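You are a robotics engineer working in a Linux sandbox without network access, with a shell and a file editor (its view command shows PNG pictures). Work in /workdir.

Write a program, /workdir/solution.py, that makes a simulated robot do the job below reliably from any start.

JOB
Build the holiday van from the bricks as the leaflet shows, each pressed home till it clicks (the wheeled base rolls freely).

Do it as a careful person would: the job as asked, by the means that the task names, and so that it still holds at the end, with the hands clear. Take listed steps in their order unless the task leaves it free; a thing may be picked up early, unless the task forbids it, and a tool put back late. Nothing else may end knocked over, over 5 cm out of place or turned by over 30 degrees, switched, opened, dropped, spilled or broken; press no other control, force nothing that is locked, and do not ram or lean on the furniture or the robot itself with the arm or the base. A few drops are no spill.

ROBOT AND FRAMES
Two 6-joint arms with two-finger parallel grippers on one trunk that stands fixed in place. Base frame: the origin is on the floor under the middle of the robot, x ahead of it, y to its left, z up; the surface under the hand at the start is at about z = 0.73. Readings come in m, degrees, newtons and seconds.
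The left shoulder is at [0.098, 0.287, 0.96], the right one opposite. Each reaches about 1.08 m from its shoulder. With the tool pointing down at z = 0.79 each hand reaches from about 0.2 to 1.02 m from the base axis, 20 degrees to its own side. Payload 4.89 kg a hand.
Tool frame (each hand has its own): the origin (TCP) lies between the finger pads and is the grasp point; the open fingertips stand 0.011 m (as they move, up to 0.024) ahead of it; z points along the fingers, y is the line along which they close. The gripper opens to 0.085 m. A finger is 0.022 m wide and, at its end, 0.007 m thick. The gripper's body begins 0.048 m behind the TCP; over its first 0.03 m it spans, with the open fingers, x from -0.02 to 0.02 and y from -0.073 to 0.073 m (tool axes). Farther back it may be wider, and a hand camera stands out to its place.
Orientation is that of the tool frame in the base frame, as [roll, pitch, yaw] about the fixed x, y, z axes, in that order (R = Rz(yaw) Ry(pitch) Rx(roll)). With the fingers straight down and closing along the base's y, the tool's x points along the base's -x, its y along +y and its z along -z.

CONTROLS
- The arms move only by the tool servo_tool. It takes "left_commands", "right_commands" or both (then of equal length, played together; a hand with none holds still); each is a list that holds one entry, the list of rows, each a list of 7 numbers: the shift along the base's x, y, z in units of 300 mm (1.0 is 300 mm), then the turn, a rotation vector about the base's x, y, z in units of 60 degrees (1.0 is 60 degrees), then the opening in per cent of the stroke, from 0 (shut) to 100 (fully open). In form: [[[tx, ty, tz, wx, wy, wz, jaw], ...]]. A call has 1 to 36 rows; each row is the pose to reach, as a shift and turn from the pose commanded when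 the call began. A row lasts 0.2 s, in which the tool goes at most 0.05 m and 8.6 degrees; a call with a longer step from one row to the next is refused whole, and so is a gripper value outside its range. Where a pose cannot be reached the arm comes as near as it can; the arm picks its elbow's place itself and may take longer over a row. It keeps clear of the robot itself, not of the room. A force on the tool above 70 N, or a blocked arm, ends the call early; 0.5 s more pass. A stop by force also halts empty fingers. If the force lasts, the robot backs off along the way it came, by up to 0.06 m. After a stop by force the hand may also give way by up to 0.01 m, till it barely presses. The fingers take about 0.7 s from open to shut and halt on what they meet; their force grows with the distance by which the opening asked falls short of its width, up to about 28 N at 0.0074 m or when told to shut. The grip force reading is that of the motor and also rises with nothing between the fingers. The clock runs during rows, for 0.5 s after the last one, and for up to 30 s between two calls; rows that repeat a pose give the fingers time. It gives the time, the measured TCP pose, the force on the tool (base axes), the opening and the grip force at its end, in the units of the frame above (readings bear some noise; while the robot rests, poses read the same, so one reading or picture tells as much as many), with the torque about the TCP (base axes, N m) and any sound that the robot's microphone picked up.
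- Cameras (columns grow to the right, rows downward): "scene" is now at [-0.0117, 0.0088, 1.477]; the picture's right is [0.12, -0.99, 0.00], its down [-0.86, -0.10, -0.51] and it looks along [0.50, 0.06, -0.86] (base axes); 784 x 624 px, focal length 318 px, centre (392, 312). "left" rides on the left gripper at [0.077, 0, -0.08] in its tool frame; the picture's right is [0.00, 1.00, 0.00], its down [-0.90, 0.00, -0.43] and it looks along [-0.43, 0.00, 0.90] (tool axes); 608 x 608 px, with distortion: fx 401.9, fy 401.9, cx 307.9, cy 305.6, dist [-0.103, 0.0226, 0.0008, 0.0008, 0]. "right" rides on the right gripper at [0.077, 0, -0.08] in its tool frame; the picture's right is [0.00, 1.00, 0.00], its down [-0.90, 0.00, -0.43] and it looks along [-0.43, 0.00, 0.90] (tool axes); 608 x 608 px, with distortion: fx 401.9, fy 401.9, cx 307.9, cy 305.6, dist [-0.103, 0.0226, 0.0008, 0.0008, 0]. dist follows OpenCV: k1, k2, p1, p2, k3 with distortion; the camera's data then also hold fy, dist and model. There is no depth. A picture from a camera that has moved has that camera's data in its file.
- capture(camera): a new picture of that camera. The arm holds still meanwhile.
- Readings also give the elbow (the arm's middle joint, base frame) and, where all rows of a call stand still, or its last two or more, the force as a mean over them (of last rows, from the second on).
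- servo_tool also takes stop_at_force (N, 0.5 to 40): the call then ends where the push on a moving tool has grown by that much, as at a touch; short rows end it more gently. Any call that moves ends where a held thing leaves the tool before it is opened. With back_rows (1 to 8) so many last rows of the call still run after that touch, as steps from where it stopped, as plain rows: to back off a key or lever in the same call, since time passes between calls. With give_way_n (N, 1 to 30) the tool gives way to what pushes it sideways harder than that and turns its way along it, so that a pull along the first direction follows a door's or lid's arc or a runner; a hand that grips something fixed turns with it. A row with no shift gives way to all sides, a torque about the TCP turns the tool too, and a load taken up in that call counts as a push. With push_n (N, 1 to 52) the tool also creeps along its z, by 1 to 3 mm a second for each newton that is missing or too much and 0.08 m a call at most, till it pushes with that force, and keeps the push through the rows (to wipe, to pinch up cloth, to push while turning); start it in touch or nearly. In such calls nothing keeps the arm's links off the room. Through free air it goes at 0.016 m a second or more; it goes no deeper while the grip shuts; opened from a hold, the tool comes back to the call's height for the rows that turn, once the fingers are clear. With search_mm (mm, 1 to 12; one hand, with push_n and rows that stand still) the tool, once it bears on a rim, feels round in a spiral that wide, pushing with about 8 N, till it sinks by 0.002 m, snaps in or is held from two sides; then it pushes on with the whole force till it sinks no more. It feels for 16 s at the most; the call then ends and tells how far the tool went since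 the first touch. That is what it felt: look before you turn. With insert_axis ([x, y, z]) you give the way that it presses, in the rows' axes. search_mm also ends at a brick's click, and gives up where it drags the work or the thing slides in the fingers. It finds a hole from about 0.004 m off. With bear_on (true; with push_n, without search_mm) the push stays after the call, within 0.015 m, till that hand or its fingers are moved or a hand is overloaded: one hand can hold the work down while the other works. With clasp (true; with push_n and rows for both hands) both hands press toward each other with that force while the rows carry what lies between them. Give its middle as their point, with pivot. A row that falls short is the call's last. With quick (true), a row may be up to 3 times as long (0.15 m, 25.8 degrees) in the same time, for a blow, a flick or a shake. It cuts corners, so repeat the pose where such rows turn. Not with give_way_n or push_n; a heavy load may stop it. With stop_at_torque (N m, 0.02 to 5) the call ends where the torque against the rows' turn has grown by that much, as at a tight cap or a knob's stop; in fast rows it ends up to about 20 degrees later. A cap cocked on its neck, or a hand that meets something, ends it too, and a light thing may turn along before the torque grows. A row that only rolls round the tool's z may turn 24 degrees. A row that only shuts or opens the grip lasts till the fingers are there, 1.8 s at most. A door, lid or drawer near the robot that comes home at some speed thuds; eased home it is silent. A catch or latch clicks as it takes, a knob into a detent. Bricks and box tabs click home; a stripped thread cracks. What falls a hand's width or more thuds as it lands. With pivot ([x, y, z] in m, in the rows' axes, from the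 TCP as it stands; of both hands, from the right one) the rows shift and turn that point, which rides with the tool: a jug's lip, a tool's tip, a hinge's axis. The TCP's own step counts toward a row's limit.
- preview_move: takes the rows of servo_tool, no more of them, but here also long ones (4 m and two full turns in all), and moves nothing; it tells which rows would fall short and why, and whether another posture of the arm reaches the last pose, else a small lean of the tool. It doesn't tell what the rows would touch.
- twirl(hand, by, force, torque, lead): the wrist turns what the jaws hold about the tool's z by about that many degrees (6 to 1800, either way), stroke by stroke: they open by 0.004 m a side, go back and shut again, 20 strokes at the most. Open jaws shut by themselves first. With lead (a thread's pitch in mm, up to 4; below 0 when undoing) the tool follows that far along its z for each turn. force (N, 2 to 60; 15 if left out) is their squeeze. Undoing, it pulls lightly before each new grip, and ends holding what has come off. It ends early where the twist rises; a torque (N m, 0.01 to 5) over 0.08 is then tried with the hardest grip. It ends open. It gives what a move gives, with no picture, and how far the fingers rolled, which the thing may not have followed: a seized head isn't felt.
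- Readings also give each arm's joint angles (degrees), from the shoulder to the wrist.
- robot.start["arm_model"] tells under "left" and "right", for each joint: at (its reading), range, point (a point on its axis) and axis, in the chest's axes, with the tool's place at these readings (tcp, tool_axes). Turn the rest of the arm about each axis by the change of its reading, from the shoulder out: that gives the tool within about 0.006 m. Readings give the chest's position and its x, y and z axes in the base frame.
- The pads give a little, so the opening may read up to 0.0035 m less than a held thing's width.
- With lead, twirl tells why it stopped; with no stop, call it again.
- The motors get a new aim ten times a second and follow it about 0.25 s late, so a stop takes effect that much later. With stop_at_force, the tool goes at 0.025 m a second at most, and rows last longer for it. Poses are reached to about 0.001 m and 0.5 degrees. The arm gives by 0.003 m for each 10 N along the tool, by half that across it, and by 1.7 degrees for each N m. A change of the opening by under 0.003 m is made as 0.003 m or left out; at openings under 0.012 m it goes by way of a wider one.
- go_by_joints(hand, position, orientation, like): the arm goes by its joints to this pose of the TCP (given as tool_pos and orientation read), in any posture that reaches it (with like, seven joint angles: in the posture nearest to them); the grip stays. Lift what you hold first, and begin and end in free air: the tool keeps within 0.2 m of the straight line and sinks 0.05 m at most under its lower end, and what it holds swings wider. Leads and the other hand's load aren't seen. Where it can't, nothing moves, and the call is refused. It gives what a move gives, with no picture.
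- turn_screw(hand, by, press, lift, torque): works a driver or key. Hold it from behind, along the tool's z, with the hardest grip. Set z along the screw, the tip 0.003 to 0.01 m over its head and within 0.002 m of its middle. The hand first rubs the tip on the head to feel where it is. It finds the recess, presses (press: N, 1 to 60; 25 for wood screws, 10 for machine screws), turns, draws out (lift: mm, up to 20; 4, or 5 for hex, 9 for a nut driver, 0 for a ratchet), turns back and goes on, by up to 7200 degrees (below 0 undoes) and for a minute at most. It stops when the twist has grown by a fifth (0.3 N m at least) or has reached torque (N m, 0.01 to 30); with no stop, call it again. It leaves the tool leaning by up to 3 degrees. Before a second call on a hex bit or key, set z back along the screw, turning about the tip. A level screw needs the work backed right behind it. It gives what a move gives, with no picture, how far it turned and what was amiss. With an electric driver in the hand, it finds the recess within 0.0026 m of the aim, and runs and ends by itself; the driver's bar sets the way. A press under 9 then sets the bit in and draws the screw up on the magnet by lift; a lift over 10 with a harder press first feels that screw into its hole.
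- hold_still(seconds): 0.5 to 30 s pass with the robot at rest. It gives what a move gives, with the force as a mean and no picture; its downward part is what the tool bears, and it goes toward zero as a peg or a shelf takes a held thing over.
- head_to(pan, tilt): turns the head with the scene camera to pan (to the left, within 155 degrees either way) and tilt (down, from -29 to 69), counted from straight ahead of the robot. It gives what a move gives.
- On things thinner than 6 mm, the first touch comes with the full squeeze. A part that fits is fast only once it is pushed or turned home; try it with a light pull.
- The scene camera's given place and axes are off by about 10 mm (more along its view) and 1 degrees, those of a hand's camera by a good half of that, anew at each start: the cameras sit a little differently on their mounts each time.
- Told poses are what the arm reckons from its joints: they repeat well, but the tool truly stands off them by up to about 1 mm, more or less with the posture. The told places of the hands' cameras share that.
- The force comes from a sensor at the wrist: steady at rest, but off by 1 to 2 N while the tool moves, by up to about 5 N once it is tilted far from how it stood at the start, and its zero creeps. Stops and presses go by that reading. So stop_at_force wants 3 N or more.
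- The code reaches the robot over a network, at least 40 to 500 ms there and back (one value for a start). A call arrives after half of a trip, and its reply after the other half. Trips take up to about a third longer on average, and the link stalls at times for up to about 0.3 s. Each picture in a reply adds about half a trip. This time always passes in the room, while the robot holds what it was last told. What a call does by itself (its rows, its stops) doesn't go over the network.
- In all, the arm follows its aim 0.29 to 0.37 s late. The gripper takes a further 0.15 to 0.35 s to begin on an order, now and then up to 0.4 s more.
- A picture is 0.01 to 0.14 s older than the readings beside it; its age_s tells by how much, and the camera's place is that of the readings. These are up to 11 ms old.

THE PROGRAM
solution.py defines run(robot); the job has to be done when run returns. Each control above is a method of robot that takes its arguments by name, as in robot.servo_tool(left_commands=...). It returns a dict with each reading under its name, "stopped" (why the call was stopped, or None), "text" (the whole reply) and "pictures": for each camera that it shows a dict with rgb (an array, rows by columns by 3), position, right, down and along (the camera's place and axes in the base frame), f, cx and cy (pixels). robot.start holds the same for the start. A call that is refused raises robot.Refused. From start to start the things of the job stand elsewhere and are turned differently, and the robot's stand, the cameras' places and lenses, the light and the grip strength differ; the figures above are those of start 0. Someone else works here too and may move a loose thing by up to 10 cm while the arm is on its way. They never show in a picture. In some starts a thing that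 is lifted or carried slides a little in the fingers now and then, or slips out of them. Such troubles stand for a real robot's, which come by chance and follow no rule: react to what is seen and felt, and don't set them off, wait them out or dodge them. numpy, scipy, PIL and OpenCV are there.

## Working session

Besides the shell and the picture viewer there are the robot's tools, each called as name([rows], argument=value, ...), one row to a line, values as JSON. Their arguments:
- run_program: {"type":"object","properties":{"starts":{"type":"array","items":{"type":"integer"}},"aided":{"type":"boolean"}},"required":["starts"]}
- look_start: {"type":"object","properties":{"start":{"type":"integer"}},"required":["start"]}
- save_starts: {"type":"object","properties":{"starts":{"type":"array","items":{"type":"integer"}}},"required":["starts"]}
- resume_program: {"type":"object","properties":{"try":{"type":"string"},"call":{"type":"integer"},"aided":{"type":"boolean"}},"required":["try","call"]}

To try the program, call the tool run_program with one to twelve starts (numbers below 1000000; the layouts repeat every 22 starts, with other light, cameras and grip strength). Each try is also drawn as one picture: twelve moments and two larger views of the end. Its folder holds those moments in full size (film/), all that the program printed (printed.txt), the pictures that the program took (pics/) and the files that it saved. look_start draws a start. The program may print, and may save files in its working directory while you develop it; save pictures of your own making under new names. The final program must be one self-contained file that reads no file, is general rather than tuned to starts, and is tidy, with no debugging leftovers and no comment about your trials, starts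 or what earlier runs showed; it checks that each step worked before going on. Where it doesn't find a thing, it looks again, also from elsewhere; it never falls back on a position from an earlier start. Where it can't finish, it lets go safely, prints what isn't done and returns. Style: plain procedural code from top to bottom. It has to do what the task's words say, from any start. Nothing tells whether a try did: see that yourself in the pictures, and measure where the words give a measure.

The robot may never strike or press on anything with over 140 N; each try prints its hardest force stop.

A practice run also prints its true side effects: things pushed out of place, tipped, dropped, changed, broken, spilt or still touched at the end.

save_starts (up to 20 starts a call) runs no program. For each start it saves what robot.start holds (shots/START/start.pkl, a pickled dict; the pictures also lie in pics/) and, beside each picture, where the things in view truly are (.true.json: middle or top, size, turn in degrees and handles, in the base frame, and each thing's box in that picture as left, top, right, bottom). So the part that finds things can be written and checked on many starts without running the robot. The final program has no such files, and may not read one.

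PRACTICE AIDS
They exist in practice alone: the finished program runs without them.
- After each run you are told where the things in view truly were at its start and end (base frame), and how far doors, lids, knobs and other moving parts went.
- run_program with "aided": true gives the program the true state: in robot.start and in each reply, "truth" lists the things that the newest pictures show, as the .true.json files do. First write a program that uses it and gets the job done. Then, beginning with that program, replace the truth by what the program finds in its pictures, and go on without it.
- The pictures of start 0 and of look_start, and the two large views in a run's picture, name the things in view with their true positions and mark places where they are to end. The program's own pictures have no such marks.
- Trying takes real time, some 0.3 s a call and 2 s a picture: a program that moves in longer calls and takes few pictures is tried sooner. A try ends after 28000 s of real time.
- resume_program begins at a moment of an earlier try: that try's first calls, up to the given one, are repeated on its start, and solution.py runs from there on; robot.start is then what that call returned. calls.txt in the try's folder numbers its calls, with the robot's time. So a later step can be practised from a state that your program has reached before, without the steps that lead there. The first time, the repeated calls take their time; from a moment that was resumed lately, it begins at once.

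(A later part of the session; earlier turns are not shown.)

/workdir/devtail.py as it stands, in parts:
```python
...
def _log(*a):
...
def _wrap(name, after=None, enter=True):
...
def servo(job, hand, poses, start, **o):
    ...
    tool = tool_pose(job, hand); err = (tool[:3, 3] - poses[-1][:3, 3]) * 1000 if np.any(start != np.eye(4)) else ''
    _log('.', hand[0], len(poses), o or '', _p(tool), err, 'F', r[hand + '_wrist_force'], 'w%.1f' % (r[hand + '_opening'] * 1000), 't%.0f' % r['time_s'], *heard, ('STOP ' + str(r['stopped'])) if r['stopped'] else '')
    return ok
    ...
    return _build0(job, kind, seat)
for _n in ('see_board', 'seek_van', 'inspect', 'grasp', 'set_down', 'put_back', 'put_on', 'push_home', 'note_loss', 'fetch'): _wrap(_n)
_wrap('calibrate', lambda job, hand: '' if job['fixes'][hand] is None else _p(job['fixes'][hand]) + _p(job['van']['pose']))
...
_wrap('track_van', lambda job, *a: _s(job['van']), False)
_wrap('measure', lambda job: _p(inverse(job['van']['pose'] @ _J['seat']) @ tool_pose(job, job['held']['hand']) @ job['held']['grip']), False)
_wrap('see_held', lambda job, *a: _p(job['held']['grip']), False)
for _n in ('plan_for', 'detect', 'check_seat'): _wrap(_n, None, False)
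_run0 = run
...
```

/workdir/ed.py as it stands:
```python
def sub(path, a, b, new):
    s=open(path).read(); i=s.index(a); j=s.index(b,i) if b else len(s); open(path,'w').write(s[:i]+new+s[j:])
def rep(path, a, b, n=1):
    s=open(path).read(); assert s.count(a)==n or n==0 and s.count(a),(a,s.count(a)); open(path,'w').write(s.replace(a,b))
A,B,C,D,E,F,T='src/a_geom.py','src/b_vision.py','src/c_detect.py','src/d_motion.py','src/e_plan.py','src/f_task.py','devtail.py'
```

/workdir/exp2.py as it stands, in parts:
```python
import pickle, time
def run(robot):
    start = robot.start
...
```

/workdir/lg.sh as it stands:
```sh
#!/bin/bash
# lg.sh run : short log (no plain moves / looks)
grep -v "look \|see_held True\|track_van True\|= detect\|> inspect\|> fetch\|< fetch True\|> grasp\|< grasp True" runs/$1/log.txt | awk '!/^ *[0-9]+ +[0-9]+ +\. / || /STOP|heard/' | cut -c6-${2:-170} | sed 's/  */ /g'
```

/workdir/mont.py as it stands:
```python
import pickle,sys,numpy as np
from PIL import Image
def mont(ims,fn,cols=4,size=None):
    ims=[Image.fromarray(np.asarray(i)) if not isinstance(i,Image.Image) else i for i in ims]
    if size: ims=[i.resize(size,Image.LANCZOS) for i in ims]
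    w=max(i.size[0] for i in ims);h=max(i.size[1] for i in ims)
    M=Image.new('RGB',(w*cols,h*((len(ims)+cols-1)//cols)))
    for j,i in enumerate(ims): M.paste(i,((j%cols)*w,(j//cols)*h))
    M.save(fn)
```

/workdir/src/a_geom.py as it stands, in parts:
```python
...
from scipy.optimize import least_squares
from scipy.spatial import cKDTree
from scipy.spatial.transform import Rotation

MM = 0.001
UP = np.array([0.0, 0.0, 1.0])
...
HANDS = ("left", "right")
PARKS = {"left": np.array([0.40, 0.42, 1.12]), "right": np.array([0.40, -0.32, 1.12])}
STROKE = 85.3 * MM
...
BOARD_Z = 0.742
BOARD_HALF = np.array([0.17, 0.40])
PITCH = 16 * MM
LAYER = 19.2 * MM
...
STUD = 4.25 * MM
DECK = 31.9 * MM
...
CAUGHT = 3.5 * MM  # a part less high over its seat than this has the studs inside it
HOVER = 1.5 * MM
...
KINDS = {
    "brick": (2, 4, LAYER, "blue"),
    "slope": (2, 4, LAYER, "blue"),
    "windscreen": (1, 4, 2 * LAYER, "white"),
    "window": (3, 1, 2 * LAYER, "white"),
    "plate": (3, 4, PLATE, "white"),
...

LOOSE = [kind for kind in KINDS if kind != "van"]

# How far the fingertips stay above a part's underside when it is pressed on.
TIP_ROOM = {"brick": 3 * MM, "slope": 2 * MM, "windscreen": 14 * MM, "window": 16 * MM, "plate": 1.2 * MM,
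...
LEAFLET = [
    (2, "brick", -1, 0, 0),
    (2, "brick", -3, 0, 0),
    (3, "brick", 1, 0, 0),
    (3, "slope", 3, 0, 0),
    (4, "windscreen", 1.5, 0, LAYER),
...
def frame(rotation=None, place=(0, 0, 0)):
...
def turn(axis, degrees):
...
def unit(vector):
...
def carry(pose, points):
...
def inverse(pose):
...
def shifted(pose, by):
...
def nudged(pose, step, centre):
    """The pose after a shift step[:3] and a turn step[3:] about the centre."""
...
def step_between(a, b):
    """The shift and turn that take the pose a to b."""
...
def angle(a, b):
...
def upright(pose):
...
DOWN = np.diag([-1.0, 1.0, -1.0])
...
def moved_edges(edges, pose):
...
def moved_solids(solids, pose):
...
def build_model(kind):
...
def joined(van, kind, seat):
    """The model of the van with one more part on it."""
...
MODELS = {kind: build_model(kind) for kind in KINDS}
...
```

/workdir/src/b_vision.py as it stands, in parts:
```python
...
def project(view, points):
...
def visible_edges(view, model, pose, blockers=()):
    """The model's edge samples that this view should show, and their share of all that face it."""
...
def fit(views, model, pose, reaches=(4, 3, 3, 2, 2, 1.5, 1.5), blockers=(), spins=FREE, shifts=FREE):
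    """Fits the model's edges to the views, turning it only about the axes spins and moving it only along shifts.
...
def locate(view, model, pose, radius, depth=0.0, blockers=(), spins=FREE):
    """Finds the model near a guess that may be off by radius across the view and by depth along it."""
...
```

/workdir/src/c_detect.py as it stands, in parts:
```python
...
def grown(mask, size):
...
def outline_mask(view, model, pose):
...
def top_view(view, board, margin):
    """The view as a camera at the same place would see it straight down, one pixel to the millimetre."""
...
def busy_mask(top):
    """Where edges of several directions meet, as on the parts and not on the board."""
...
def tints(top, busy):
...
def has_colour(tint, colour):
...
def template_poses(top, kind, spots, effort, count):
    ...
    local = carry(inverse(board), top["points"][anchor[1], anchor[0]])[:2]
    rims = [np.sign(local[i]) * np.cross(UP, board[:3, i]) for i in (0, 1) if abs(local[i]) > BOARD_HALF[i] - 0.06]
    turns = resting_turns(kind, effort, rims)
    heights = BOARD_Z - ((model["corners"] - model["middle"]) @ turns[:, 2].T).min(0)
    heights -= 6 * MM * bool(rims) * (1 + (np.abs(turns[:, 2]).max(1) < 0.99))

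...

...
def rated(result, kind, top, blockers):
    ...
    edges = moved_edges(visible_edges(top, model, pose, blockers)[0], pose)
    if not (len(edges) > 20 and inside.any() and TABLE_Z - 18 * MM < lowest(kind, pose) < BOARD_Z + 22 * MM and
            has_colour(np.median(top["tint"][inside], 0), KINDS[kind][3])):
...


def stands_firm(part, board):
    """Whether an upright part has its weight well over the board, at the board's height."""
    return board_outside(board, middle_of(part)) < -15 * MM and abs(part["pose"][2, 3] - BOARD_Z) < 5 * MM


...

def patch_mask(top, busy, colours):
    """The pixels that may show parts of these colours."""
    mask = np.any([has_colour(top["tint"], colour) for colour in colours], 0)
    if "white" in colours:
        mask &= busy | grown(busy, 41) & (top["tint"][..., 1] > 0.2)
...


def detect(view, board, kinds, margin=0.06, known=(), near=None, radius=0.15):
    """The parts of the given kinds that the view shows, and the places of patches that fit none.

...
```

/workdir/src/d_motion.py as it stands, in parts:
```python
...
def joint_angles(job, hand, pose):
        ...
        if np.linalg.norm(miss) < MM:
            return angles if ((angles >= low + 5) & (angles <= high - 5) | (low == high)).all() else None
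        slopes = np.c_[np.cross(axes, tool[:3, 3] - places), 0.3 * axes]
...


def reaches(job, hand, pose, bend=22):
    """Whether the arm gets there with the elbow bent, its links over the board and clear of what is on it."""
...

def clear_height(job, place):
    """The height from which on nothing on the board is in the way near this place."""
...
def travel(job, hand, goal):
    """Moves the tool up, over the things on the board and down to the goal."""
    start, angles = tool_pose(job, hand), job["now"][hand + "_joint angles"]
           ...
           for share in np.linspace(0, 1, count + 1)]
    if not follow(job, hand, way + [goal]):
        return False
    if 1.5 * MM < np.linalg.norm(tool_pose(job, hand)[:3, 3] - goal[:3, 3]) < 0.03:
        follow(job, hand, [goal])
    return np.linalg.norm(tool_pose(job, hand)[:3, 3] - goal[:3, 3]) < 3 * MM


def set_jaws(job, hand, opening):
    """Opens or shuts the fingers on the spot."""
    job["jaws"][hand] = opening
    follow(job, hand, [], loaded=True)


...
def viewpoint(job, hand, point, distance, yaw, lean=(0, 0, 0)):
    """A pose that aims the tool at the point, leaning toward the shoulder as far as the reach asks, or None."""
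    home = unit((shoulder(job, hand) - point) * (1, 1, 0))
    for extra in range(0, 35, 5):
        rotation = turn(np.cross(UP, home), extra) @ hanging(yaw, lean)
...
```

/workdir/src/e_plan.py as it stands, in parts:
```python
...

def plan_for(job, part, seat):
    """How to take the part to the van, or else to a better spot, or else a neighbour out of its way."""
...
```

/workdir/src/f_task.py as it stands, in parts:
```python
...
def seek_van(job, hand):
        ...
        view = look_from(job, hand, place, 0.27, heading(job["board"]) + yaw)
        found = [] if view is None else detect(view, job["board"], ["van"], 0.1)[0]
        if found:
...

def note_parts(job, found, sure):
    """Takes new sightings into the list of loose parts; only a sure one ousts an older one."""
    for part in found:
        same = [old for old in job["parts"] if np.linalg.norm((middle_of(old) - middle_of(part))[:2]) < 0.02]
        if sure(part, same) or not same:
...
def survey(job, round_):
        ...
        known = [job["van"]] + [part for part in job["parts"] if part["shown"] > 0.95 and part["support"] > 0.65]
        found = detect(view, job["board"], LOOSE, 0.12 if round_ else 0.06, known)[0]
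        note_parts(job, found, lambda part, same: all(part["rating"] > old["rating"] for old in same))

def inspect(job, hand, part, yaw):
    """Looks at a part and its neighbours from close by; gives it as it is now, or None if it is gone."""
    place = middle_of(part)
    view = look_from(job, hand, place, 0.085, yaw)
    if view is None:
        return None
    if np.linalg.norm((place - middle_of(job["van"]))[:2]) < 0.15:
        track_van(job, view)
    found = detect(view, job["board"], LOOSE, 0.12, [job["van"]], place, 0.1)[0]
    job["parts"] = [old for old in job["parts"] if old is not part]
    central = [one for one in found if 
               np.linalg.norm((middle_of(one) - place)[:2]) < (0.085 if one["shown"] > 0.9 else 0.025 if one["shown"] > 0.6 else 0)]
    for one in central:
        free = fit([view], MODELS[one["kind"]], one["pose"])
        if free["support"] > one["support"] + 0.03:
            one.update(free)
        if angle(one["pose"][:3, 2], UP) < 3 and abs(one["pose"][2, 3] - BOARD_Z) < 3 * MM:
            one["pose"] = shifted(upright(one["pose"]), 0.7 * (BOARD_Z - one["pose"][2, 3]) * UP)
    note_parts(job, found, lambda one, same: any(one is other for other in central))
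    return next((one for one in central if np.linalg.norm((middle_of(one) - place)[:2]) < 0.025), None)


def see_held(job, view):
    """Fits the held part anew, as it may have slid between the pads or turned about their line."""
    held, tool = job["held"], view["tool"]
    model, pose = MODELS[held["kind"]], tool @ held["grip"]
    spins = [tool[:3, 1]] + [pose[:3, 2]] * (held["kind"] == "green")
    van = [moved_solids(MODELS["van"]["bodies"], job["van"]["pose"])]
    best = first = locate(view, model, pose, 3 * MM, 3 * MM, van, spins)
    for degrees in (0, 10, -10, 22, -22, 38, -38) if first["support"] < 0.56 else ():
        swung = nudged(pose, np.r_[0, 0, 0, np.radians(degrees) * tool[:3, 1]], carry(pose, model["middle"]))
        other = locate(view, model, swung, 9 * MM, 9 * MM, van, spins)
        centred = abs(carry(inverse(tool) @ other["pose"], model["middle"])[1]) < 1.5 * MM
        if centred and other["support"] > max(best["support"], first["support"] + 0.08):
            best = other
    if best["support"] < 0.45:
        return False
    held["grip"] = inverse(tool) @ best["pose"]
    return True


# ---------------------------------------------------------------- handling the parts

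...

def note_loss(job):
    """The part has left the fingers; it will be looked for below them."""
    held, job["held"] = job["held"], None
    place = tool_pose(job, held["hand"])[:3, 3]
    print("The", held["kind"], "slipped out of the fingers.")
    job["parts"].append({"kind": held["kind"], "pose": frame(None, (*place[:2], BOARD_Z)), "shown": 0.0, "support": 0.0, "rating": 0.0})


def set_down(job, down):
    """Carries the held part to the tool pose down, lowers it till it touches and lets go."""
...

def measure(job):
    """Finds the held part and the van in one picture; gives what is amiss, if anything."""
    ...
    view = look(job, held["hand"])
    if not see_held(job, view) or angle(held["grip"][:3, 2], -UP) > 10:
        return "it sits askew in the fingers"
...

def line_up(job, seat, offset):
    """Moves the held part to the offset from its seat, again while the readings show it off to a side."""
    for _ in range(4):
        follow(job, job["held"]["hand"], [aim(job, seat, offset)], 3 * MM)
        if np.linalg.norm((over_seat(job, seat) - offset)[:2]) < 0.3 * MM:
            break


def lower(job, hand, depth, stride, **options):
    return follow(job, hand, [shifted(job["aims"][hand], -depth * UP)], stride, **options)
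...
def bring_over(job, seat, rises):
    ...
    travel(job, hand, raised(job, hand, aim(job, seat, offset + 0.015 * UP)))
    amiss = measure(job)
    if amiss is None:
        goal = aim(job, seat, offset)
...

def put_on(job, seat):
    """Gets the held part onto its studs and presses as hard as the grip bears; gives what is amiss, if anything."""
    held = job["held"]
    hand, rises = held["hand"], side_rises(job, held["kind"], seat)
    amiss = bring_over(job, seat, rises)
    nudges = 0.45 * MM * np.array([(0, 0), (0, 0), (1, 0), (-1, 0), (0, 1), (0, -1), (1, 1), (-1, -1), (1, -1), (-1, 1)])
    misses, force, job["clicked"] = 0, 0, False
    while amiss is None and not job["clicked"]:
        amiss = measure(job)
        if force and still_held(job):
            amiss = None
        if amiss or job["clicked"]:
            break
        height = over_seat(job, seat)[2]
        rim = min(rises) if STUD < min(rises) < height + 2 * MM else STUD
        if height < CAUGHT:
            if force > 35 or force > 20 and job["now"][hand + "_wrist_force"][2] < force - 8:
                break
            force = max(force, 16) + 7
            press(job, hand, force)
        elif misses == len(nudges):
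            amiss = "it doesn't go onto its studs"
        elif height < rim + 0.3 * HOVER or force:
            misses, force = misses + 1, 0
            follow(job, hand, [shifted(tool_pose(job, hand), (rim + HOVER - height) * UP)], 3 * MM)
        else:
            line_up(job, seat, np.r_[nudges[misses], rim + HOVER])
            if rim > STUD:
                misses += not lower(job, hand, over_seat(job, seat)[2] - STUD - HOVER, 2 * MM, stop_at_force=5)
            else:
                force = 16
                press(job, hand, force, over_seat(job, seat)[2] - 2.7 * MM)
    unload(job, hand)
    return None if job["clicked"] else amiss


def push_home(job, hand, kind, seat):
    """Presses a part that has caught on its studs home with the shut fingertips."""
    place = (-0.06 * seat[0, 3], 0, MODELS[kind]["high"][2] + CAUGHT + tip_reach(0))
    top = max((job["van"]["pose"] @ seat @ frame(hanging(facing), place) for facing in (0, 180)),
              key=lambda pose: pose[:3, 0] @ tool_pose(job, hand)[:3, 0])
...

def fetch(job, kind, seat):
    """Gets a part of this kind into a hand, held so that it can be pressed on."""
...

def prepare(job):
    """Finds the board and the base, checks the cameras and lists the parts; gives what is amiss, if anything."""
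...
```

```bash
cd /workdir && python3 - <<'EOF'
from ed import *
rep(A,'from scipy.spatial import cKDTree\n','from scipy.spatial import cKDTree\nfrom scipy.spatial.distance import cdist\n')
sub(D,'def reaches(job','def clear_height','''def arm_links(job, hand, angles):
    """Points along each of the arm's links: mount, shoulder, upper arm, forearm, two of the wrist, hand."""
    tool, places, _ = arm_chain(job, hand, angles)
    joints = np.r_[[places[0] - 0.15 * UP], places[[0, 1, 3, 4, 5, 6]], [tool[:3, 3]]]
    return np.linspace(joints[:-1], joints[1:], 8, axis=1)


def wrist_place(pose):
    return carry(pose, (0, 0, -0.242))


def reaches(job, hand, pose, bend=22):
    """Whether the arm gets there with the elbow bent, its links over the board and clear of all things and of the robot."""
    if any(np.linalg.norm(wrist_place(pose) - place) < 0.04 for place in job["barred"][hand]):
        return False
    angles = joint_angles(job, hand, pose)
    if angles is None or angles[3] < bend or not 20 < angles[5] < 160:
        return False
    links = arm_links(job, hand, angles)
    outer = np.r_[links[4:, 0], [wrist_place(pose), carry(pose, (0.085, 0, -0.1))]]
    x, y, z = carry(inverse(job["board"]), outer).T
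    inside = (x < 0.2) & (np.abs(y) < 0.61) & (x + np.abs(y) < 0.7)
    high = z[:4] > 0.045 + np.array([clear_height(job, place) for place in outer[:4]]) - BOARD_Z
    return (inside.all() and high.all() and cdist(np.vstack(links[5:]), np.vstack(links[:3])).min() > 0.19 and
            cdist(np.vstack(links[3:]), job["parked"][HANDS[hand == "left"]]).min() > 0.18)


''')
sub(D,'    if not follow(job, hand, way + [goal]):','def set_jaws','''    if not follow(job, hand, way + [goal]):
        return False
    if 1.5 * MM < np.linalg.norm(tool_pose(job, hand)[:3, 3] - goal[:3, 3]) < 0.03:
        follow(job, hand, [goal])
    miss = step_between(tool_pose(job, hand), goal)
    if np.linalg.norm(miss[:3]) > 3 * MM or np.linalg.norm(miss[3:]) > np.radians(3):
        job["barred"][hand].append(wrist_place(goal))
        return False
    return True


''')
rep(D,'''    """Moves the tool up, over the things on the board and down to the goal."""''','''    """Moves the tool up, over the things on the board and down to the goal; notes where the arm falls short."""''')

# ---- detection on top of the van
rep(C,'''    rims = [np.sign(local[i]) * np.cross(UP, board[:3, i]) for i in (0, 1) if abs(local[i]) > BOARD_HALF[i] - 0.06]
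    turns = resting_turns(kind, effort, rims)
    heights = BOARD_Z - (''','''    rims = [np.sign(local[i]) * np.cross(UP, board[:3, i]) for i in (0, 1) if abs(local[i]) > BOARD_HALF[i] - 0.06]
    turns = resting_turns(kind, effort, top.get("ledges", rims))
    heights = board[2, 3] - (''')
rep(C,'''TABLE_Z - 18 * MM < lowest(kind, pose) < BOARD_Z + 22 * MM and''','''-30 * MM < lowest(kind, pose) - top["board"][2, 3] < 22 * MM and''')
rep(C,'''abs(part["pose"][2, 3] - BOARD_Z) < 5 * MM''','''abs(part["pose"][2, 3] - board[2, 3]) < 5 * MM''')
rep(C,'''def patch_mask(''','''def prepared_top(view, board, margin):
    """The top view with all that the search needs, or None if it shows too little."""
    top = top_view(view, board, margin)
    if top is None or top["valid"].sum() < 2000:
        return None
    busy = busy_mask(top)
    return dict(top, busy=busy, tint=tints(top, busy), maps=direction_maps(top), edges=edge_pixels(top))


def patch_mask(''')
rep(C,'''def patch_mask(top, busy, colours):
    """The pixels that may show parts of these colours."""
    mask = np.any([has_colour(top["tint"], colour) for colour in colours], 0)
''','''def patch_mask(top, colours):
    """The pixels that may show parts of these colours."""
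    mask, busy = np.any([has_colour(top["tint"], colour) for colour in colours], 0), top["busy"]
''')
sub(C,'def detect(view',None,'''def densest(top, mask, allowed, size):
    """Where the mask is densest among the allowed pixels: that density, the pixel and the disc round it."""
    density = cv2.GaussianBlur(mask.astype(np.float32), (0, 0), size) * allowed
    seed = np.unravel_index(density.argmax(), density.shape)
    return density.max(), seed, np.hypot(*(np.indices(mask.shape) - np.reshape(seed, (2, 1, 1)))) < 1.8 * size


def spots_in(mask):
    return np.argwhere(mask[::2, ::2])[:, ::-1] * 2


def convincing(part):
    return part["rating"] > 120 and part["support"] > 0.5


def detect(view, board, kinds, margin=0.06, known=(), near=None, radius=0.15):
    """The parts of the given kinds that the view shows on or near the board, but for those that are known."""
    top = prepared_top(view, board, margin)
    if top is None:
        return []
    wanted = (top["outside"] < margin) & (top["valid"] > 0)
    if near is not None:
        wanted &= np.linalg.norm((top["points"] - near)[..., :2], axis=2) < radius
    inner = cv2.distanceTransform(np.pad(top["valid"][1:-1, 1:-1], 1), cv2.DIST_L2, 3) > 22
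    taken, blockers, parts = np.zeros_like(wanted), [], []
    for part in known:
        taken |= outline_mask(top, MODELS[part["kind"]], part["pose"])
        blockers.append(moved_solids(MODELS[part["kind"]]["bodies"], part["pose"]))
    for colours in (["any"], ["blue"], ["green"], ["red"], ["white", "yellow"]):
        choice = [kind for kind in kinds if KINDS[kind][3] in colours]
        size, least = (30, 0.4) if "any" in colours else (15, 0.085)
        left = patch_mask(top, colours) & (top["outside"] < margin)
        for _ in range(2 if "any" in colours else 16):
            left &= ~grown(taken, 19)
            density, seed, around = densest(top, left, wanted & ~taken, size)
            if not choice or density < least:
                break
            efforts = (0, 1, 2) if inner[seed] and "any" not in colours else (0,)
            best = explain(view, top, choice, spots_in(around & ~taken), efforts, blockers)
            if convincing(best):
                taken |= outline_mask(top, MODELS[best["kind"]], best["pose"])
                blockers.append(moved_solids(MODELS[best["kind"]]["bodies"], best["pose"]))
                parts.append(best)
                if "any" in colours:
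                    break
            else:
                left &= ~grown(around, 13)
    return parts


def without_van(top, pose):
    """The top view, rid of the edges that belong to the van at this pose."""
    edges = moved_edges(visible_edges(top, MODELS["van"], pose)[0], pose)
    pixels = project(top, edges[:, :3])
    along = unit(project(top, edges[:, :3] + MM * edges[:, 3:6]) - pixels)
    spots, ways, strength = top["edges"]
    distance, index = cKDTree(pixels).query(spots, 6)
    other = ~((distance < 1.6) & (np.abs((along[index] * ways[:, None]).sum(2)) > 0.85)).any(1)
    maps = top["maps"].copy()
    for way, arc in enumerate(np.arange(8) * np.pi / 8):
        own = np.zeros(maps.shape[1:], bool)
        column, row = np.round(pixels[np.abs(along @ (np.cos(arc), np.sin(arc))) < 0.4] + 120).astype(int).T
        own[row, column] = True
        maps[way][grown(own, 5)] = np.minimum(maps[way][grown(own, 5)], 0.05)
    return dict(top, maps=maps, edges=(spots[other], ways[other], strength[other]),
                ledges=[side * pose[:3, i] for i in (0, 1) for side in (-1, 1)])


def detect_stray(view, board, pose, kind):
    """The part of this kind that lies loose on the van at this pose or leans against it, or None."""
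    blockers, found = [moved_solids(MODELS["van"]["bodies"], pose)], []
    for level in [0] + list(np.arange(DECK + STUD, MODELS["van"]["high"][2] + 0.7 * LAYER, LAYER)):
        top = prepared_top(view, shifted(board, level * UP), 0.1)
        if top is None or len(visible_edges(top, MODELS["van"], pose)[0]) < 20:
            continue
        top = without_van(top, pose)
        (column, row), strength = top["edges"][0].T, top["edges"][2]
        left = np.zeros(top["valid"].shape)
        left[row, column] = strength
        left *= grown(has_colour(top["tint"], KINDS[kind][3]), 3)
        wanted = grown(outline_mask(top, MODELS["van"], pose), 41)
        for _ in range(2):
            density, _, around = densest(top, left, wanted, 15)
            if density > 0.015:
                found.append(explain(view, top, [kind], spots_in(around), (0, 1, 2), blockers))
                left *= ~around
    return max(filter(convincing, found), key=lambda part: part["rating"] * part["support"], default=None)
''')
rep(C,'def densest(top, mask','def densest(mask')
rep(C,'densest(top, left','densest(left',2)
rep(F,'''["van"], 0.1)[0]''','''["van"], 0.1)''')
rep(F,'''detect(view, job["board"], LOOSE, 0.12 if round_ else 0.06, known)[0]''','''detect(view, job["board"], loose_kinds(job), 0.12 if round_ else 0.06, known)''')
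rep(A,'''LOOSE = [kind for kind in KINDS if kind != "van"]

''','')
rep(F,'''def note_parts(''','''def loose_kinds(job):
    return sorted({kind for _, kind, *_ in LEAFLET[len(job["built"]):]})


def gap_between(part, place):
    return np.linalg.norm((middle_of(part) - place)[:2])


def at_van(job, part):
    """Whether a loose part lies on the van or right beside it."""
    points = carry(inverse(job["van"]["pose"]) @ part["pose"], MODELS[part["kind"]]["skin"])
    return (np.abs(points[:, :2]) < MODELS["van"]["high"][:2] + 2 * MM).all(1).any()


def note_parts(''')
rep(F,'''if np.linalg.norm((middle_of(old) - middle_of(part))[:2]) < 0.02]''','''if gap_between(old, middle_of(part)) < 0.02]''')
sub(F,'def inspect(','def see_held','''def inspect(job, hand, part, yaw):
    """Looks at a part and its neighbours from close by; gives it as it is now, or None if it is gone."""
    place = middle_of(part)
    view = look_from(job, hand, place, 0.085, yaw)
    if view is None:
        return None
    if gap_between(job["van"], place) < 0.15:
        track_van(job, view)
    job["parts"] = [old for old in job["parts"] if old is not part]
    if at_van(job, part):
        van = [moved_solids(MODELS["van"]["bodies"], job["van"]["pose"])]
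        again = dict(part, **locate(view, MODELS[part["kind"]], part["pose"], 4 * MM, 3 * MM, van))
        if again["support"] > 0.52:
            job["parts"].append(again)
            return again
    found = detect(view, job["board"], loose_kinds(job), 0.12, [job["van"]], place, 0.1)
    central = [one for one in found if gap_between(one, place) < np.interp(one["shown"], (0.55, 0.6, 0.89, 0.9), (0, 0.025, 0.025, 0.085))]
    for one in central:
        free = fit([view], MODELS[one["kind"]], one["pose"])
        if free["support"] > one["support"] + 0.03:
            one.update(free)
        if angle(one["pose"][:3, 2], UP) < 3 and abs(one["pose"][2, 3] - BOARD_Z) < 3 * MM:
            one["pose"] = shifted(upright(one["pose"]), 0.7 * (BOARD_Z - one["pose"][2, 3]) * UP)
    note_parts(job, found, lambda one, same: any(one is other for other in central))
    return next((one for one in central if gap_between(one, place) < 0.025), None)


def search_round(job, kind, place):
    """Looks for a part that has gone missing at this place, from several sides; whether it was found."""
    count = sum(part["kind"] == kind for part in job["parts"])
    near_van = gap_between(job["van"], place) < 0.13
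    centre = middle_of(job["van"]) if near_van else np.r_[place[:2], BOARD_Z]
    for distance, yaw in ((0.12, 0), (0.12, 120), (0.12, -120), (0.2, 60), (0.2, -60)):
        hand = hands_for(job, centre)[0]
        job["jaws"][hand] = STROKE
        view = look_from(job, hand, centre, distance, bearing(job, hand, centre) + yaw)
        if view is None:
            continue
        stray = near_van and track_van(job, view) and detect_stray(view, job["board"], job["van"]["pose"], kind)
        found = [stray] if stray else []
        note_parts(job, found + detect(view, job["board"], loose_kinds(job), 0.15, [job["van"]] + found, centre, 0.22),
                   lambda part, same: False)
        if sum(part["kind"] == kind for part in job["parts"]) > count:
            return True
    return False


''')
sub(F,'def see_held','# ---------------------------------------------------------------- handling','''def see_held(job, view, steady=False):
    """Fits the held part anew, as it may have slid between the pads or turned about their line.

    Close to the van too few of its edges show to tell its distance. There it is
    held steady: if that fits at all, it has only slid along the fingers.
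    """
    held, tool = job["held"], view["tool"]
    model, pose = MODELS[held["kind"]], tool @ held["grip"]
    spins = [tool[:3, 1]] + [pose[:3, 2]] * (held["kind"] == "green")
    van = [moved_solids(MODELS["van"]["bodies"], job["van"]["pose"])]
    best = first = locate(view, model, pose, 3 * MM, 3 * MM, van, spins)
    for degrees in (0, 10, -10, 22, -22, 38, -38) if first["support"] < 0.56 else ():
        swung = nudged(pose, np.r_[0, 0, 0, np.radians(degrees) * tool[:3, 1]], carry(pose, model["middle"]))
        other = locate(view, model, swung, 9 * MM, 9 * MM, van, spins)
        centred = abs(carry(inverse(tool) @ other["pose"], model["middle"])[1]) < 1.5 * MM
        if centred and other["support"] > max(best["support"], first["support"] + 0.08):
            best = other
    if best["support"] < 0.45:
        return False
    if steady:
        kept = fit([view], model, pose, blockers=van, spins=spins, shifts=tool[:3, 1:3].T)
        best = kept if kept["support"] > best["support"] - 0.14 else best
    held["grip"] = inverse(tool) @ best["pose"]
    return True


''')
sub(F,'def note_loss','def set_down','''def note_loss(job):
    """The part has left the fingers; it will be looked for below them."""
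    held, job["held"] = job["held"], None
    print("The", held["kind"], "slipped out of the fingers.")
    job["lost"].append((held["kind"], tool_pose(job, held["hand"])[:3, 3]))


''')
rep(F,'def measure(job):','def measure(job, steady):')
rep(F,'if not see_held(job, view) or','if not see_held(job, view, steady) or')
rep(F,'''    amiss = measure(job)
    if amiss is None:''','''    amiss = measure(job, False)
    if amiss is None:''')
sub(F,'def line_up','def lower','''def line_up(job, seat, offset):
    """Moves the held part to the offset from its seat, again while the readings show it off to a side."""
    for enough in np.linspace(0.28, 0.5, 8) * MM:
        going = follow(job, job["held"]["hand"], [aim(job, seat, offset)], 3 * MM)
        if not going or np.linalg.norm((over_seat(job, seat) - offset)[:2]) < enough:
            break


''')
sub(F,'def put_on','def push_home','''def put_on(job, seat):
    """Gets the held part onto its studs and presses as hard as the grip bears; gives what is amiss, if anything.

    A part that rides on the studs' rims can sit nearly as low as one that has
    caught. So one that doesn't sink is lifted a little: if it stays low, it has caught.
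    """
    held = job["held"]
    hand, rises = held["hand"], side_rises(job, held["kind"], seat)
    amiss = bring_over(job, seat, rises)
    nudges = 0.45 * MM * np.array([(0, 0), (0, 0), (1, 0), (-1, 0), (0, 1), (0, -1), (2, 0), (-2, 0), (0, 0)])
    misses, force, caught, job["clicked"] = 0, 0, False, False
    while amiss is None and not job["clicked"]:
        amiss = measure(job, True)
        if force and still_held(job):
            amiss = None
        if amiss or job["clicked"]:
            break
        height = over_seat(job, seat)[2]
        rim = min(rises) if STUD < min(rises) < height + 2 * MM else STUD
        spent = force > 35 or force > 20 and job["now"][hand + "_wrist_force"][2] < force - 8
        caught = caught or height < (CAUGHT - 0.7 * MM if force else CAUGHT)
        if spent and caught:
            break
        if not spent and (caught or height < CAUGHT):
            force = max(force, 16) + 7
            press(job, hand, force)
        elif force or height < rim + 0.3 * HOVER and misses < len(nudges):
            misses, force = misses + 1, 0
            follow(job, hand, [shifted(tool_pose(job, hand), max(rim + HOVER - height, MM) * UP)], 3 * MM)
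        elif misses >= len(nudges):
            amiss = "it doesn't go onto its studs"
        else:
            line_up(job, seat, np.r_[nudges[misses], rim + HOVER])
            if rim > STUD:
                lower(job, hand, over_seat(job, seat)[2] - STUD - HOVER, 2 * MM, stop_at_force=5)
                misses += over_seat(job, seat)[2] > rim - 3 * MM
            elif still_held(job):
                force = 16
                press(job, hand, force, over_seat(job, seat)[2] - 2.7 * MM)
    unload(job, hand)
    return None if job["clicked"] else amiss


''')
sub(F,'def fetch(','def prepare','''def next_part(job, kind, tried):
    """The part to see to next: one that lies on the van, else the handiest of this kind; or None."""
    def trouble(part):
        return (angle(part["pose"][:3, 2], UP) + 100 * gap_between(part, middle_of(job["van"])) +
                40 * sum(gap_between(part, place) < 0.02 for place in tried))

    strays = [part for part in job["parts"] if middle_of(part)[2] > BOARD_Z + DECK and at_van(job, part)]
    return min(strays or [part for part in job["parts"] if part["kind"] == kind], key=trouble, default=None)


def fetch(job, kind, seat):
    """Gets a part of this kind into a hand, held so that it can be pressed on."""
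    rounds, turns = itertools.count(1), itertools.cycle((0, 0, 70, -70, 130, -130))
    aside, tried = next(turns), []
    for _ in range(30):
        while job["lost"]:
            search_round(job, *job["lost"].pop())
        part = next_part(job, kind, tried)
        if part is None:
            round_ = next(rounds)
            if round_ > 3:
                return False
            survey(job, round_)
            if next_part(job, kind, tried) is None:
                search_round(job, kind, middle_of(job["van"]))
            continue
        tried.append(middle_of(part))
        plan = plan_for(job, part, kind, seat)
        target = plan["part"] if plan else part
        hand = plan["hand"] if plan else hands_for(job, middle_of(part))[len(tried) % 3 == 0]
        ahead = bearing(job, hand, middle_of(target))
        seen = inspect(job, hand, target, lean_and_yaw(plan["tool"], ahead)[1] + aside if plan else ahead + aside)
        aside = next(turns) if seen is None or plan is None else 0
        if seen is None and at_van(job, target):
            job["lost"].append((target["kind"], middle_of(target)))
        if seen is None or seen["kind"] != target["kind"]:
            continue
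        plan = plan_for(job, seen, kind, seat) if target is part else plan_tidying(job, seen, HANDS)
        if plan is None or plan["hand"] != hand or plan["part"] is not seen or not grasp(job, plan):
            continue
        if plan["down"] is None:
            return True
        set_down(job, plan["down"])
    return False


def finish(job, hand, kind, seat):
    """Checks the part that the fingers have left at its seat and pushes it home if need be; whether it is on."""
    sits = check_seat(job, hand, kind, seat)
    for _ in range(2):
        if not job["clicked"] and (sits is None or np.abs(sits[:2, 3]).max() < 1.5 * MM):
            push_home(job, hand, kind, seat)
            sits = check_seat(job, hand, kind, seat)
    return job["clicked"] or sits is not None and np.abs(sits[:3, 3]).max() < 1.0 * MM


def build(job, kind, seat):
    """Puts one part of the leaflet on the van."""
    for _ in range(8):
        if job["held"] is None and not fetch(job, kind, seat):
            return False
        hand = job["held"]["hand"]
        amiss = put_on(job, seat)
        if amiss is None:
            release(job)
            if finish(job, hand, kind, seat):
                MODELS["van"] = joined(MODELS["van"], kind, seat)
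                job["built"].append((kind, seat))
                return True
            job["lost"].append((kind, middle_of(job["van"])))
        elif not still_held(job):
            note_loss(job)
        elif amiss == "the van has moved":
            if not seek_van(job, hand):
                return False
        else:
            print("The %s isn't on yet: %s." % (kind, amiss))
            put_back(job)
            if amiss == "something is in its way":
                job["lost"].append((kind, middle_of(job["van"])))
    return False


''')
sub(F,'def run(robot)',None,'''def new_job(robot):
    """All that the program keeps count of."""
    start = robot.start
    MODELS["van"] = build_model("van")
    job = {"robot": robot, "now": start, "arms": start["arm_model"],
           "chest": frame(np.transpose(start["chest axes"]), start["chest position"]),
           "jaws": dict.fromkeys(HANDS, STROKE), "fixes": dict.fromkeys(HANDS), "barred": {hand: [] for hand in HANDS},
           "board": None, "van": None, "held": None, "clicked": False,
           "parts": [], "built": [], "lost": [], "failed": [], "blocked": []}
    job["aims"] = {hand: tool_pose(job, hand) for hand in HANDS}
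    job["parked"] = {hand: np.vstack(arm_links(job, hand, joint_angles(job, hand, frame(DOWN, PARKS[hand])))) for hand in HANDS}
    return job


def build_van(job):
    """Goes through the leaflet; gives what is amiss, if anything."""
    amiss = prepare(job)
    for step, kind, ahead, left, height in LEAFLET:
        if amiss is None and not build(job, kind, frame(None, (ahead * PITCH, left * PITCH, DECK + height))):
            amiss = "the %s of step %d and all after it aren't on" % (kind, step)
    return amiss


def run(robot):
    job = new_job(robot)
    try:
        amiss = build_van(job)
    except robot.Refused as refusal:
        amiss = "a move was refused (%s) with %d of %d parts on" % (refusal, len(job["built"]), len(LEAFLET))
    print("The van is built." if amiss is None else "Not done: %s." % amiss)
    if job["held"] is not None:
        put_back(job)
    for hand in HANDS:
        park(job, hand)
''')
sub(E,'def plan_for(',None,'''def plan_for(job, part, wanted, seat):
    """How to take the part to the van if it is of the wanted kind, or else to a better spot, or else a neighbour out of its way."""
    if part["kind"] == wanted:
        plan = plan_building(job, part, seat) or plan_tidying(job, part, builders_for(job, wanted, seat))
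    else:
        plan = plan_tidying(job, part, HANDS)
    for other in sorted(job["parts"], key=lambda other: np.linalg.norm(middle_of(other) - middle_of(part))):
        if plan is None and other is not part and np.linalg.norm(middle_of(other) - middle_of(part)) < 0.1:
            plan = plan_tidying(job, other, HANDS)
    return plan
''')
rep(T,"_wrap('measure', lambda job:","_wrap('measure', lambda job, s:")
rep(T,"'note_loss', 'fetch')","'note_loss', 'fetch', 'search_round')")
rep(T,"('plan_for', 'detect', 'check_seat')","('plan_for', 'detect', 'check_seat', 'detect_stray')")
rep(T,"    _log('.', hand[0]","    heard += [l[:200].split('can:')[-1] for l in r['text'].split('\\n') if 'out of reach' in l]\n    _log('.', hand[0]")
rep('lg.sh','/STOP|heard/','/STOP|heard|short by/')
EOF
cat > t29.py <<'EOF'
from vis import *
import types
# detect_stray on start 50 views; reach of all true parts
for n in (48,49,50):
    try: v,job=load('018_start50',n)
    except Exception as e: print(e); continue
    import time; t=time.time()
    if job['held'] is None:
        r=detect_stray(v,job['board'],job['van']['pose'],'brick'); print(n,r and (P(r['pose']),r['support'],r['rating']),time.time()-t)
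EOF
grep "look" runs/018_start50/log.txt | awk '$2>=203 && $2<=208'; python3 t29.py; ls t*.py | xargs grep -l plan_for
```

```text
 982 205   look right view54
 986 207    look right view55
```

```bash
cd /workdir && cat > t29.py <<'EOF'
from vis import *
import time
for run,n,k in (('018_start50',54,'brick'),('018_start50',55,'brick'),('018_start50',44,'brick'),('018_start50',44,'windscreen'),('018_start54',124,'brick'),('018_start54',123,'plate'),('018_start54',122,'yellow')):
    v,job=load(run,n); t=time.time()
    if job['held'] is None and track_van(job,v):
        r=detect_stray(v,job['board'],job['van']['pose'],k); print(n,k,r and (P(r['pose']),r['support'],r['rating']),time.time()-t)
# reach
import json
v,job0=load('018_start50',55)
for s in range(22):
    st=pickle.load(open('shots/%d/start.pkl'%s,'rb'))
    job=new_job(type('R',(),{'start':st})())
    tr=json.load(open(glob.glob('shots/%d/pics/*scene*.true.json'%s)[0])); th=tr['things'] if isinstance(tr,dict) else tr
    th=[t for t in th if t['name'] in NAMES]
    k,vp=[true_pose(t) for t in th if NAMES[t['name']][0]=='van'][0]
    a=45 if s in (2,3,7,17,19) else 0
    job['board']=frame(turn('z',a),np.r_[vp[:2,3]-turn('z',a)[:2,:2]@[0.061,0.102],BOARD_Z]); job['van']={'kind':'van','pose':vp}
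    o=[]
    for t in th:
        k,p=true_pose(t); p[2,3]=0.76
        c=[sum(reaches(job,h,frame(hanging(y),p[:3,3])) for y in range(0,360,90)) for h in HANDS]
        if max(c)<4: o.append((k,p[:2,3].round(2).tolist(),c))
    if o: print(s,o)
EOF
python3 t29.py
```

```text
54 brick ('[571.9 28.9 796.8 y88.0 t0.0]', 0.7217207566021862, np.float64(562.6070391355703)) 7.682961463928223
55 brick ('[571.9 28.9 796.5 y88.0 t0.0]', 0.7087074983288728, np.float64(497.00493858269346)) 7.102897644042969
123 plate None 9.02592658996582
0 [('brick', [0.37, 0.44], [np.int64(0), 0]), ('slope', [0.46, -0.32], [np.int64(0), np.int64(3)]), ('window', [0.29, 0.36], [0, np.int64(0)]), ('green', [0.31, -0.36], [np.int64(0), 0])]
1 [('brick', [0.62, -0.3], [0, np.int64(3)]), ('brick', [0.6, 0.34], [np.int64(3), 0]), ('slope', [0.48, -0.31], [np.int64(0), np.int64(3)])]
2 [('slope', [0.96, -0.2], [0, 0]), ('red', [0.9, -0.27], [0, np.int64(3)]), ('green', [0.83, -0.19], [0, np.int64(3)])]
3 [('brick', [0.29, 0.26], [0, np.int64(0)]), ('plate', [0.78, -0.22], [0, np.int64(3)]), ('red', [0.93, -0.26], [0, np.int64(3)]), ('green', [0.83, -0.29], [0, np.int64(3)])]
4 [('brick', [0.37, 0.43], [np.int64(0), np.int64(0)]), ('slope', [0.45, -0.32], [np.int64(0), np.int64(3)]), ('windscreen', [0.32, 0.33], [0, np.int64(0)]), ('window', [0.27, 0.39], [0, np.int64(0)])]
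5 [('plate', [0.46, -0.33], [np.int64(0), np.int64(3)]), ('green', [0.58, -0.35], [0, np.int64(3)])]
6 [('brick', [0.5, -0.27], [np.int64(0), np.int64(3)]), ('slope', [0.54, -0.35], [np.int64(0), np.int64(3)]), ('green', [0.39, -0.34], [np.int64(0), np.int64(3)])]
7 [('brick', [0.92, -0.14], [0, np.int64(3)]), ('red', [0.96, -0.24], [0, 0])]
8 [('brick', [0.34, -0.35], [np.int64(0), np.int64(0)])]
9 [('window', [0.36, 0.41], [np.int64(0), np.int64(0)]), ('red', [0.43, -0.35], [np.int64(0), np.int64(3)])]
10 [('brick', [0.63, -0.29], [0, np.int64(3)]), ('brick', [0.62, 0.35], [np.int64(3), 0]), ('red', [0.55, -0.31], [np.int64(0), np.int64(3)])]
11 [('window', [0.27, 0.23], [np.int64(0), np.int64(0)]), ('brick', [0.36, -0.42], [np.int64(0), np.int64(0)])]
12 [('brick', [0.57, 0.34], [np.int64(3), 0]), ('brick', [0.64, 0.3], [np.int64(3), 0]), ('green', [0.62, -0.35], [0, np.int64(3)])]
13 [('slope', [0.42, -0.31], [np.int64(0), np.int64(3)]), ('windscreen', [0.24, 0.18], [np.int64(0), np.int64(0)]), ('brick', [0.32, -0.34], [np.int64(0), 0]), ('red', [0.38, -0.45], [0, np.int64(0)]), ('yellow', [0.31, 0.34], [0, np.int64(0)])]
14 [('slope', [0.38, -0.32], [np.int64(0), np.int64(3)]), ('brick', [0.58, 0.33], [np.int64(3), 0]), ('red', [0.58, -0.37], [0, np.int64(3)])]
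15 [('brick', [0.4, -0.34], [np.int64(0), np.int64(3)]), ('slope', [0.56, -0.32], [np.int64(0), np.int64(3)])]
16 [('red', [0.57, -0.36], [0, np.int64(3)])]
17 [('van', [0.72, 0.21], [np.int64(3), 0]), ('brick', [0.82, -0.21], [0, np.int64(3)]), ('brick', [0.94, -0.3], [0, np.int64(3)]), ('red', [0.91, -0.02], [0, 0])]
18 [('plate', [0.54, -0.35], [np.int64(0), np.int64(3)]), ('green', [0.32, -0.47], [0, 0])]
19 [('brick', [0.88, -0.2], [0, np.int64(3)]), ('green', [0.96, -0.15], [0, 0])]
20 [('window', [0.31, 0.41], [0, np.int64(0)]), ('brick', [0.36, -0.37], [np.int64(0), np.int64(0)]), ('plate', [0.53, -0.28], [np.int64(0), np.int64(3)])]
21 [('brick', [0.28, 0.25], [0, np.int64(0)]), ('green', [0.32, -0.39], [np.int64(0), 0])]
```

```bash
cd /workdir && cat > t30.py <<'EOF'
from vis import *
st=pickle.load(open('shots/0/start.pkl','rb')); job=new_job(type('R',(),{'start':st})())
for h,x,y in (('left',.37,.44),('left',.29,.36),('right',.31,-.36),('left',.29,.26),('left',.27,.39),('left',.32,.33),('right',.34,-.35),('right',.36,-.42),('left',.24,.18),('left',.27,.23),('right',.32,-.47),('right',.38,-.45)):
    o=[]
    for z in (0.76,0.83):
        a=joint_angles(job,h,frame(hanging(0),(x,y,z)))
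        if a is None: o.append(None); continue
        L=arm_links(job,h,a); d=cdist(np.vstack(L[5:]),np.vstack(L[:3])); i,j=np.unravel_index(d.argmin(),d.shape)
        o.append((a.round(0).tolist(),round(d.min(),3),i/8,j/8))
    print(h,x,y,o)
rows=pickle.load(open('/tmp/rows.pkl','rb')); R=[]
for s,hand,poses,why,row,text,job in rows:
    a=joint_angles(job,hand,poses[row-1])
    if a is None or not('every' in why or 'body' in why): continue
    L=arm_links(job,hand,a); d=cdist(np.vstack(L[5:]),np.vstack(L[:3])).min()
    if d<0.25 and row==20: R.append((round(d,3),'ok' if 'every' in why else 'BODY',int(a[3]),int(180-angle(poses[-1][:3,2],UP))))
print(sorted(R)[:70])
EOF
python3 t30.py | sed 's/np.float64//g'
```

```text
left 0.37 0.44 [([-29.0, 10.0, 0.0, 154.0, 164.0, 90.0, -29.0], (0.171), (0.0), (2.125)), ([-29.0, -8.0, 0.0, 150.0, 142.0, 90.0, -29.0], (0.196), (0.0), (2.125))]
left 0.29 0.36 [None, None]
right 0.31 -0.36 [None, ([-18.0, -20.0, 0.0, 157.0, 137.0, 90.0, -18.0], (0.152), (0.0), (2.125))]
left 0.29 0.26 [None, ([6.0, -15.0, 0.0, 154.0, 140.0, 90.0, 6.0], (0.17), (0.0), (2.125))]
left 0.27 0.39 [None, None]
left 0.32 0.33 [None, ([-10.0, -16.0, 0.0, 155.0, 139.0, 90.0, -10.0], (0.166), (0.0), (2.125))]
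right 0.34 -0.35 [([-14.0, 8.0, 0.0, 158.0, 165.0, 90.0, -14.0], (0.15), (0.0), (2.125)), ([-14.0, -13.0, 0.0, 153.0, 141.0, 90.0, -14.0], (0.178), (0.0), (2.125))]
right 0.36 -0.42 [([-27.0, 9.0, 0.0, 156.0, 165.0, 90.0, -27.0], (0.16), (0.0), (2.125)), ([-27.0, -10.0, 0.0, 152.0, 141.0, 90.0, -27.0], (0.187), (0.0), (2.125))]
left 0.24 0.18 [([27.0, 9.0, 0.0, 156.0, 165.0, 90.0, 27.0], (0.161), (0.0), (2.125)), ([27.0, -11.0, 0.0, 152.0, 141.0, 90.0, 27.0], (0.187), (0.0), (2.125))]
left 0.27 0.23 [([14.0, 7.0, 0.0, 159.0, 166.0, 90.0, 14.0], (0.143), (0.0), (2.125)), ([14.0, -14.0, 0.0, 154.0, 140.0, 90.0, 14.0], (0.173), (0.0), (2.125))]
right 0.32 -0.47 [None, ([-41.0, -18.0, 0.0, 156.0, 138.0, 90.0, -41.0], (0.158), (0.0), (2.125))]
right 0.38 -0.45 [([-30.0, 11.0, 0.0, 153.0, 163.0, 90.0, -30.0], (0.182), (0.0), (2.125)), ([-30.0, -6.0, 0.0, 149.0, 142.0, 90.0, -30.0], (0.206), (0.0), (2.125))]
[((0.142), 'ok', 158, 22), ((0.142), 'ok', 158, 43), ((0.143), 'ok', 158, 5), ((0.143), 'ok', 158, 21), ((0.143), 'ok', 158, 46), ((0.144), 'ok', 158, 22), ((0.145), 'ok', 139, 59), ((0.145), 'ok', 158, 13), ((0.147), 'ok', 158, 9), ((0.148), 'BODY', 157, 20), ((0.149), 'ok', 157, 43), ((0.151), 'ok', 155, 23), ((0.151), 'ok', 157, 26), ((0.151), 'ok', 157, 30), ((0.153), 'ok', 157, 0), ((0.155), 'ok', 156, 5), ((0.156), 'ok', 140, 53), ((0.157), 'ok', 156, 13), ((0.157), 'ok', 156, 15), ((0.157), 'ok', 156, 23), ((0.157), 'ok', 156, 29), ((0.157), 'ok', 156, 39), ((0.158), 'ok', 156, 35), ((0.159), 'ok', 156, 48), ((0.16), 'ok', 156, 2), ((0.161), 'ok', 155, 6), ((0.162), 'ok', 140, 54), ((0.162), 'ok', 155, 14), ((0.162), 'ok', 155, 14), ((0.163), 'ok', 155, 5), ((0.163), 'ok', 155, 7), ((0.163), 'ok', 155, 52), ((0.164), 'ok', 155, 36), ((0.164), 'ok', 155, 42), ((0.165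), 'ok', 155, 9), ((0.165), 'ok', 155, 11), ((0.166), 'ok', 155, 29), ((0.166), 'ok', 155, 34), ((0.168), 'ok', 154, 11), ((0.17), 'ok', 142, 40), ((0.17), 'ok', 154, 27), ((0.171), 'ok', 150, 57), ((0.171), 'ok', 154, 45), ((0.172), 'ok', 154, 29), ((0.173), 'ok', 142, 49), ((0.174), 'BODY', 153, 56), ((0.174), 'ok', 142, 39), ((0.175), 'ok', 137, 57), ((0.175), 'ok', 153, 30), ((0.176), 'ok', 153, 4), ((0.176), 'ok', 153, 12), ((0.176), 'ok', 153, 12), ((0.177), 'ok', 135, 55), ((0.177), 'ok', 152, 30), ((0.177), 'ok', 153, 6), ((0.178), 'ok', 153, 26), ((0.178), 'ok', 153, 31), ((0.179), 'ok', 153, 27), ((0.181), 'ok', 152, 13), ((0.181), 'ok', 152, 28), ((0.182), 'ok', 152, 29), ((0.183), 'ok', 152, 19), ((0.183), 'ok', 152, 33), ((0.185), 'ok', 152, 31), ((0.186), 'ok', 151, 25), ((0.186), 'ok', 151, 53), ((0.187), 'ok', 151, 2), ((0.189), 'ok', 151, 2), ((0.189), 'ok', 151, 25), ((0.189), 'ok', 151, 32)]
```

```bash
cd /workdir && python3 - <<'EOF'
from ed import *
rep(D,'''    return (inside.all() and high.all() and cdist(np.vstack(links[5:]), np.vstack(links[:3])).min() > 0.19 and
            cdist(np.vstack(links[3:]), job["parked"][HANDS[hand == "left"]]).min() > 0.18)''','''    return inside.all() and high.all() and cdist(np.vstack(links[3:]), job["parked"][HANDS[hand == "left"]]).min() > 0.18''')
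rep(D,'(angles >= low + 5) & (angles <= high - 5)','(angles >= low + 3) & (angles <= high - 3)')
rep(D,'''leaning toward the shoulder as far as the reach asks''','''leaning to or from the shoulder as far as the reach asks''')
rep(D,'''for extra in range(0, 35, 5):''','''for extra in sorted(range(-30, 35, 5), key=abs):''')
EOF
cat > t31.py <<'EOF'
from vis import *
import json,sys,time
for s in map(int,sys.argv[1:]):
    st=pickle.load(open('shots/%d/start.pkl'%s,'rb'))
    job=new_job(type('R',(),{'start':st})())
    tr=json.load(open(glob.glob('shots/%d/pics/*scene*.true.json'%s)[0])); th=tr['things'] if isinstance(tr,dict) else tr
    th=[t for t in th if t['name'] in NAMES]
    k,vp=[true_pose(t) for t in th if NAMES[t['name']][0]=='van'][0]
    a=45 if s in (2,3,7,17,19) else 0
    job['board']=frame(turn('z',a),np.r_[vp[:2,3]-turn('z',a)[:2,:2]@[0.061,0.102],BOARD_Z]); job['van']={'kind':'van','pose':vp}
    job['parts']=[]
    for t in th:
        k,p=true_pose(t); p[2,3]=BOARD_Z
        if k!='van': job['parts'].append({'kind':k,'pose':p})
    o=[]; t0=time.time()
    for i in range(14):
        k,seat=seat_of(i); note=''
        for tries in range(5):
            part=next_part(job,k,[])
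            if part is None: note+='?'; break
            plan=plan_for(job,part,k,seat)
            if plan is None: note+='NONE(%.2f %.2f)'%tuple(part['pose'][:2,3]); job['parts']=[p for p in job['parts'] if p is not part]; break
            m=middle_of(plan['part'])
            if viewpoint(job,plan['hand'],m,0.085,lean_and_yaw(plan['tool'],bearing(job,plan['hand'],m))[1]) is None: note+='NOVIEW(%.2f %.2f)'%tuple(m[:2])
            if plan['down'] is None:
                job['parts']=[p for p in job['parts'] if p is not part]; note+=plan['hand'][0]; break
            note+='t' if plan['part'] is part else 'n'; plan['part']['pose']=plan['down']@plan['grip']
        MODELS['van']=joined(MODELS['van'],k,seat); o.append(note)
    print(s,' '.join(o),'%.0fs'%(time.time()-t0),flush=True)
EOF
export OMP_NUM_THREADS=1 OPENBLAS_NUM_THREADS=1; (python3 t31.py 0 2 4 6 8 10 12 14 16 18 20 > o1.txt & python3 t31.py 1 3 5 7 9 11 13 15 17 19 21 > o2.txt; wait); cat o1.txt o2.txt | sort -n
```

```text
0 l l l r l r l tl l r r l r tr 3s
1 l l l r r l l l r l r l r r 0s
2 tl l l tr l r l l r r r l r r 2s
3 l l l r l l l l r r r l r r 0s
4 l l l r l l r tl r l ttttt l r r 6s
5 r l l r l l r l r l r l r r 0s
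6 l l l r l r l l r l r l r r 0s
7 l l r r l l l l r l r l tr tr 8s
8 l r l r l l r l r l r l tr r 4s
9 l r l r l l l l r l r l r r 0s
10 l l l r l r l l r l r l r tr 3s
11 l r l r l l l l r l r l r r 0s
12 l l l r l r l l r l r l r r 0s
13 l r l r l r l l ? l r tl r r 1s
14 l l l r l r r l r l r l r tr 3s
15 l l r r r l l l r l r l r r 0s
16 l r l r l l l l r l r l r r 0s
17 l l l l l tl l l tl l l l tl tl 4s
18 r l l r r l r l r l r l r r 0s
19 l l l r l r l l r l r l tr tr 5s
20 l r l r l l l tl r l r l r r 1s
21 l r l r l l l l r l r l r tr 2s
```

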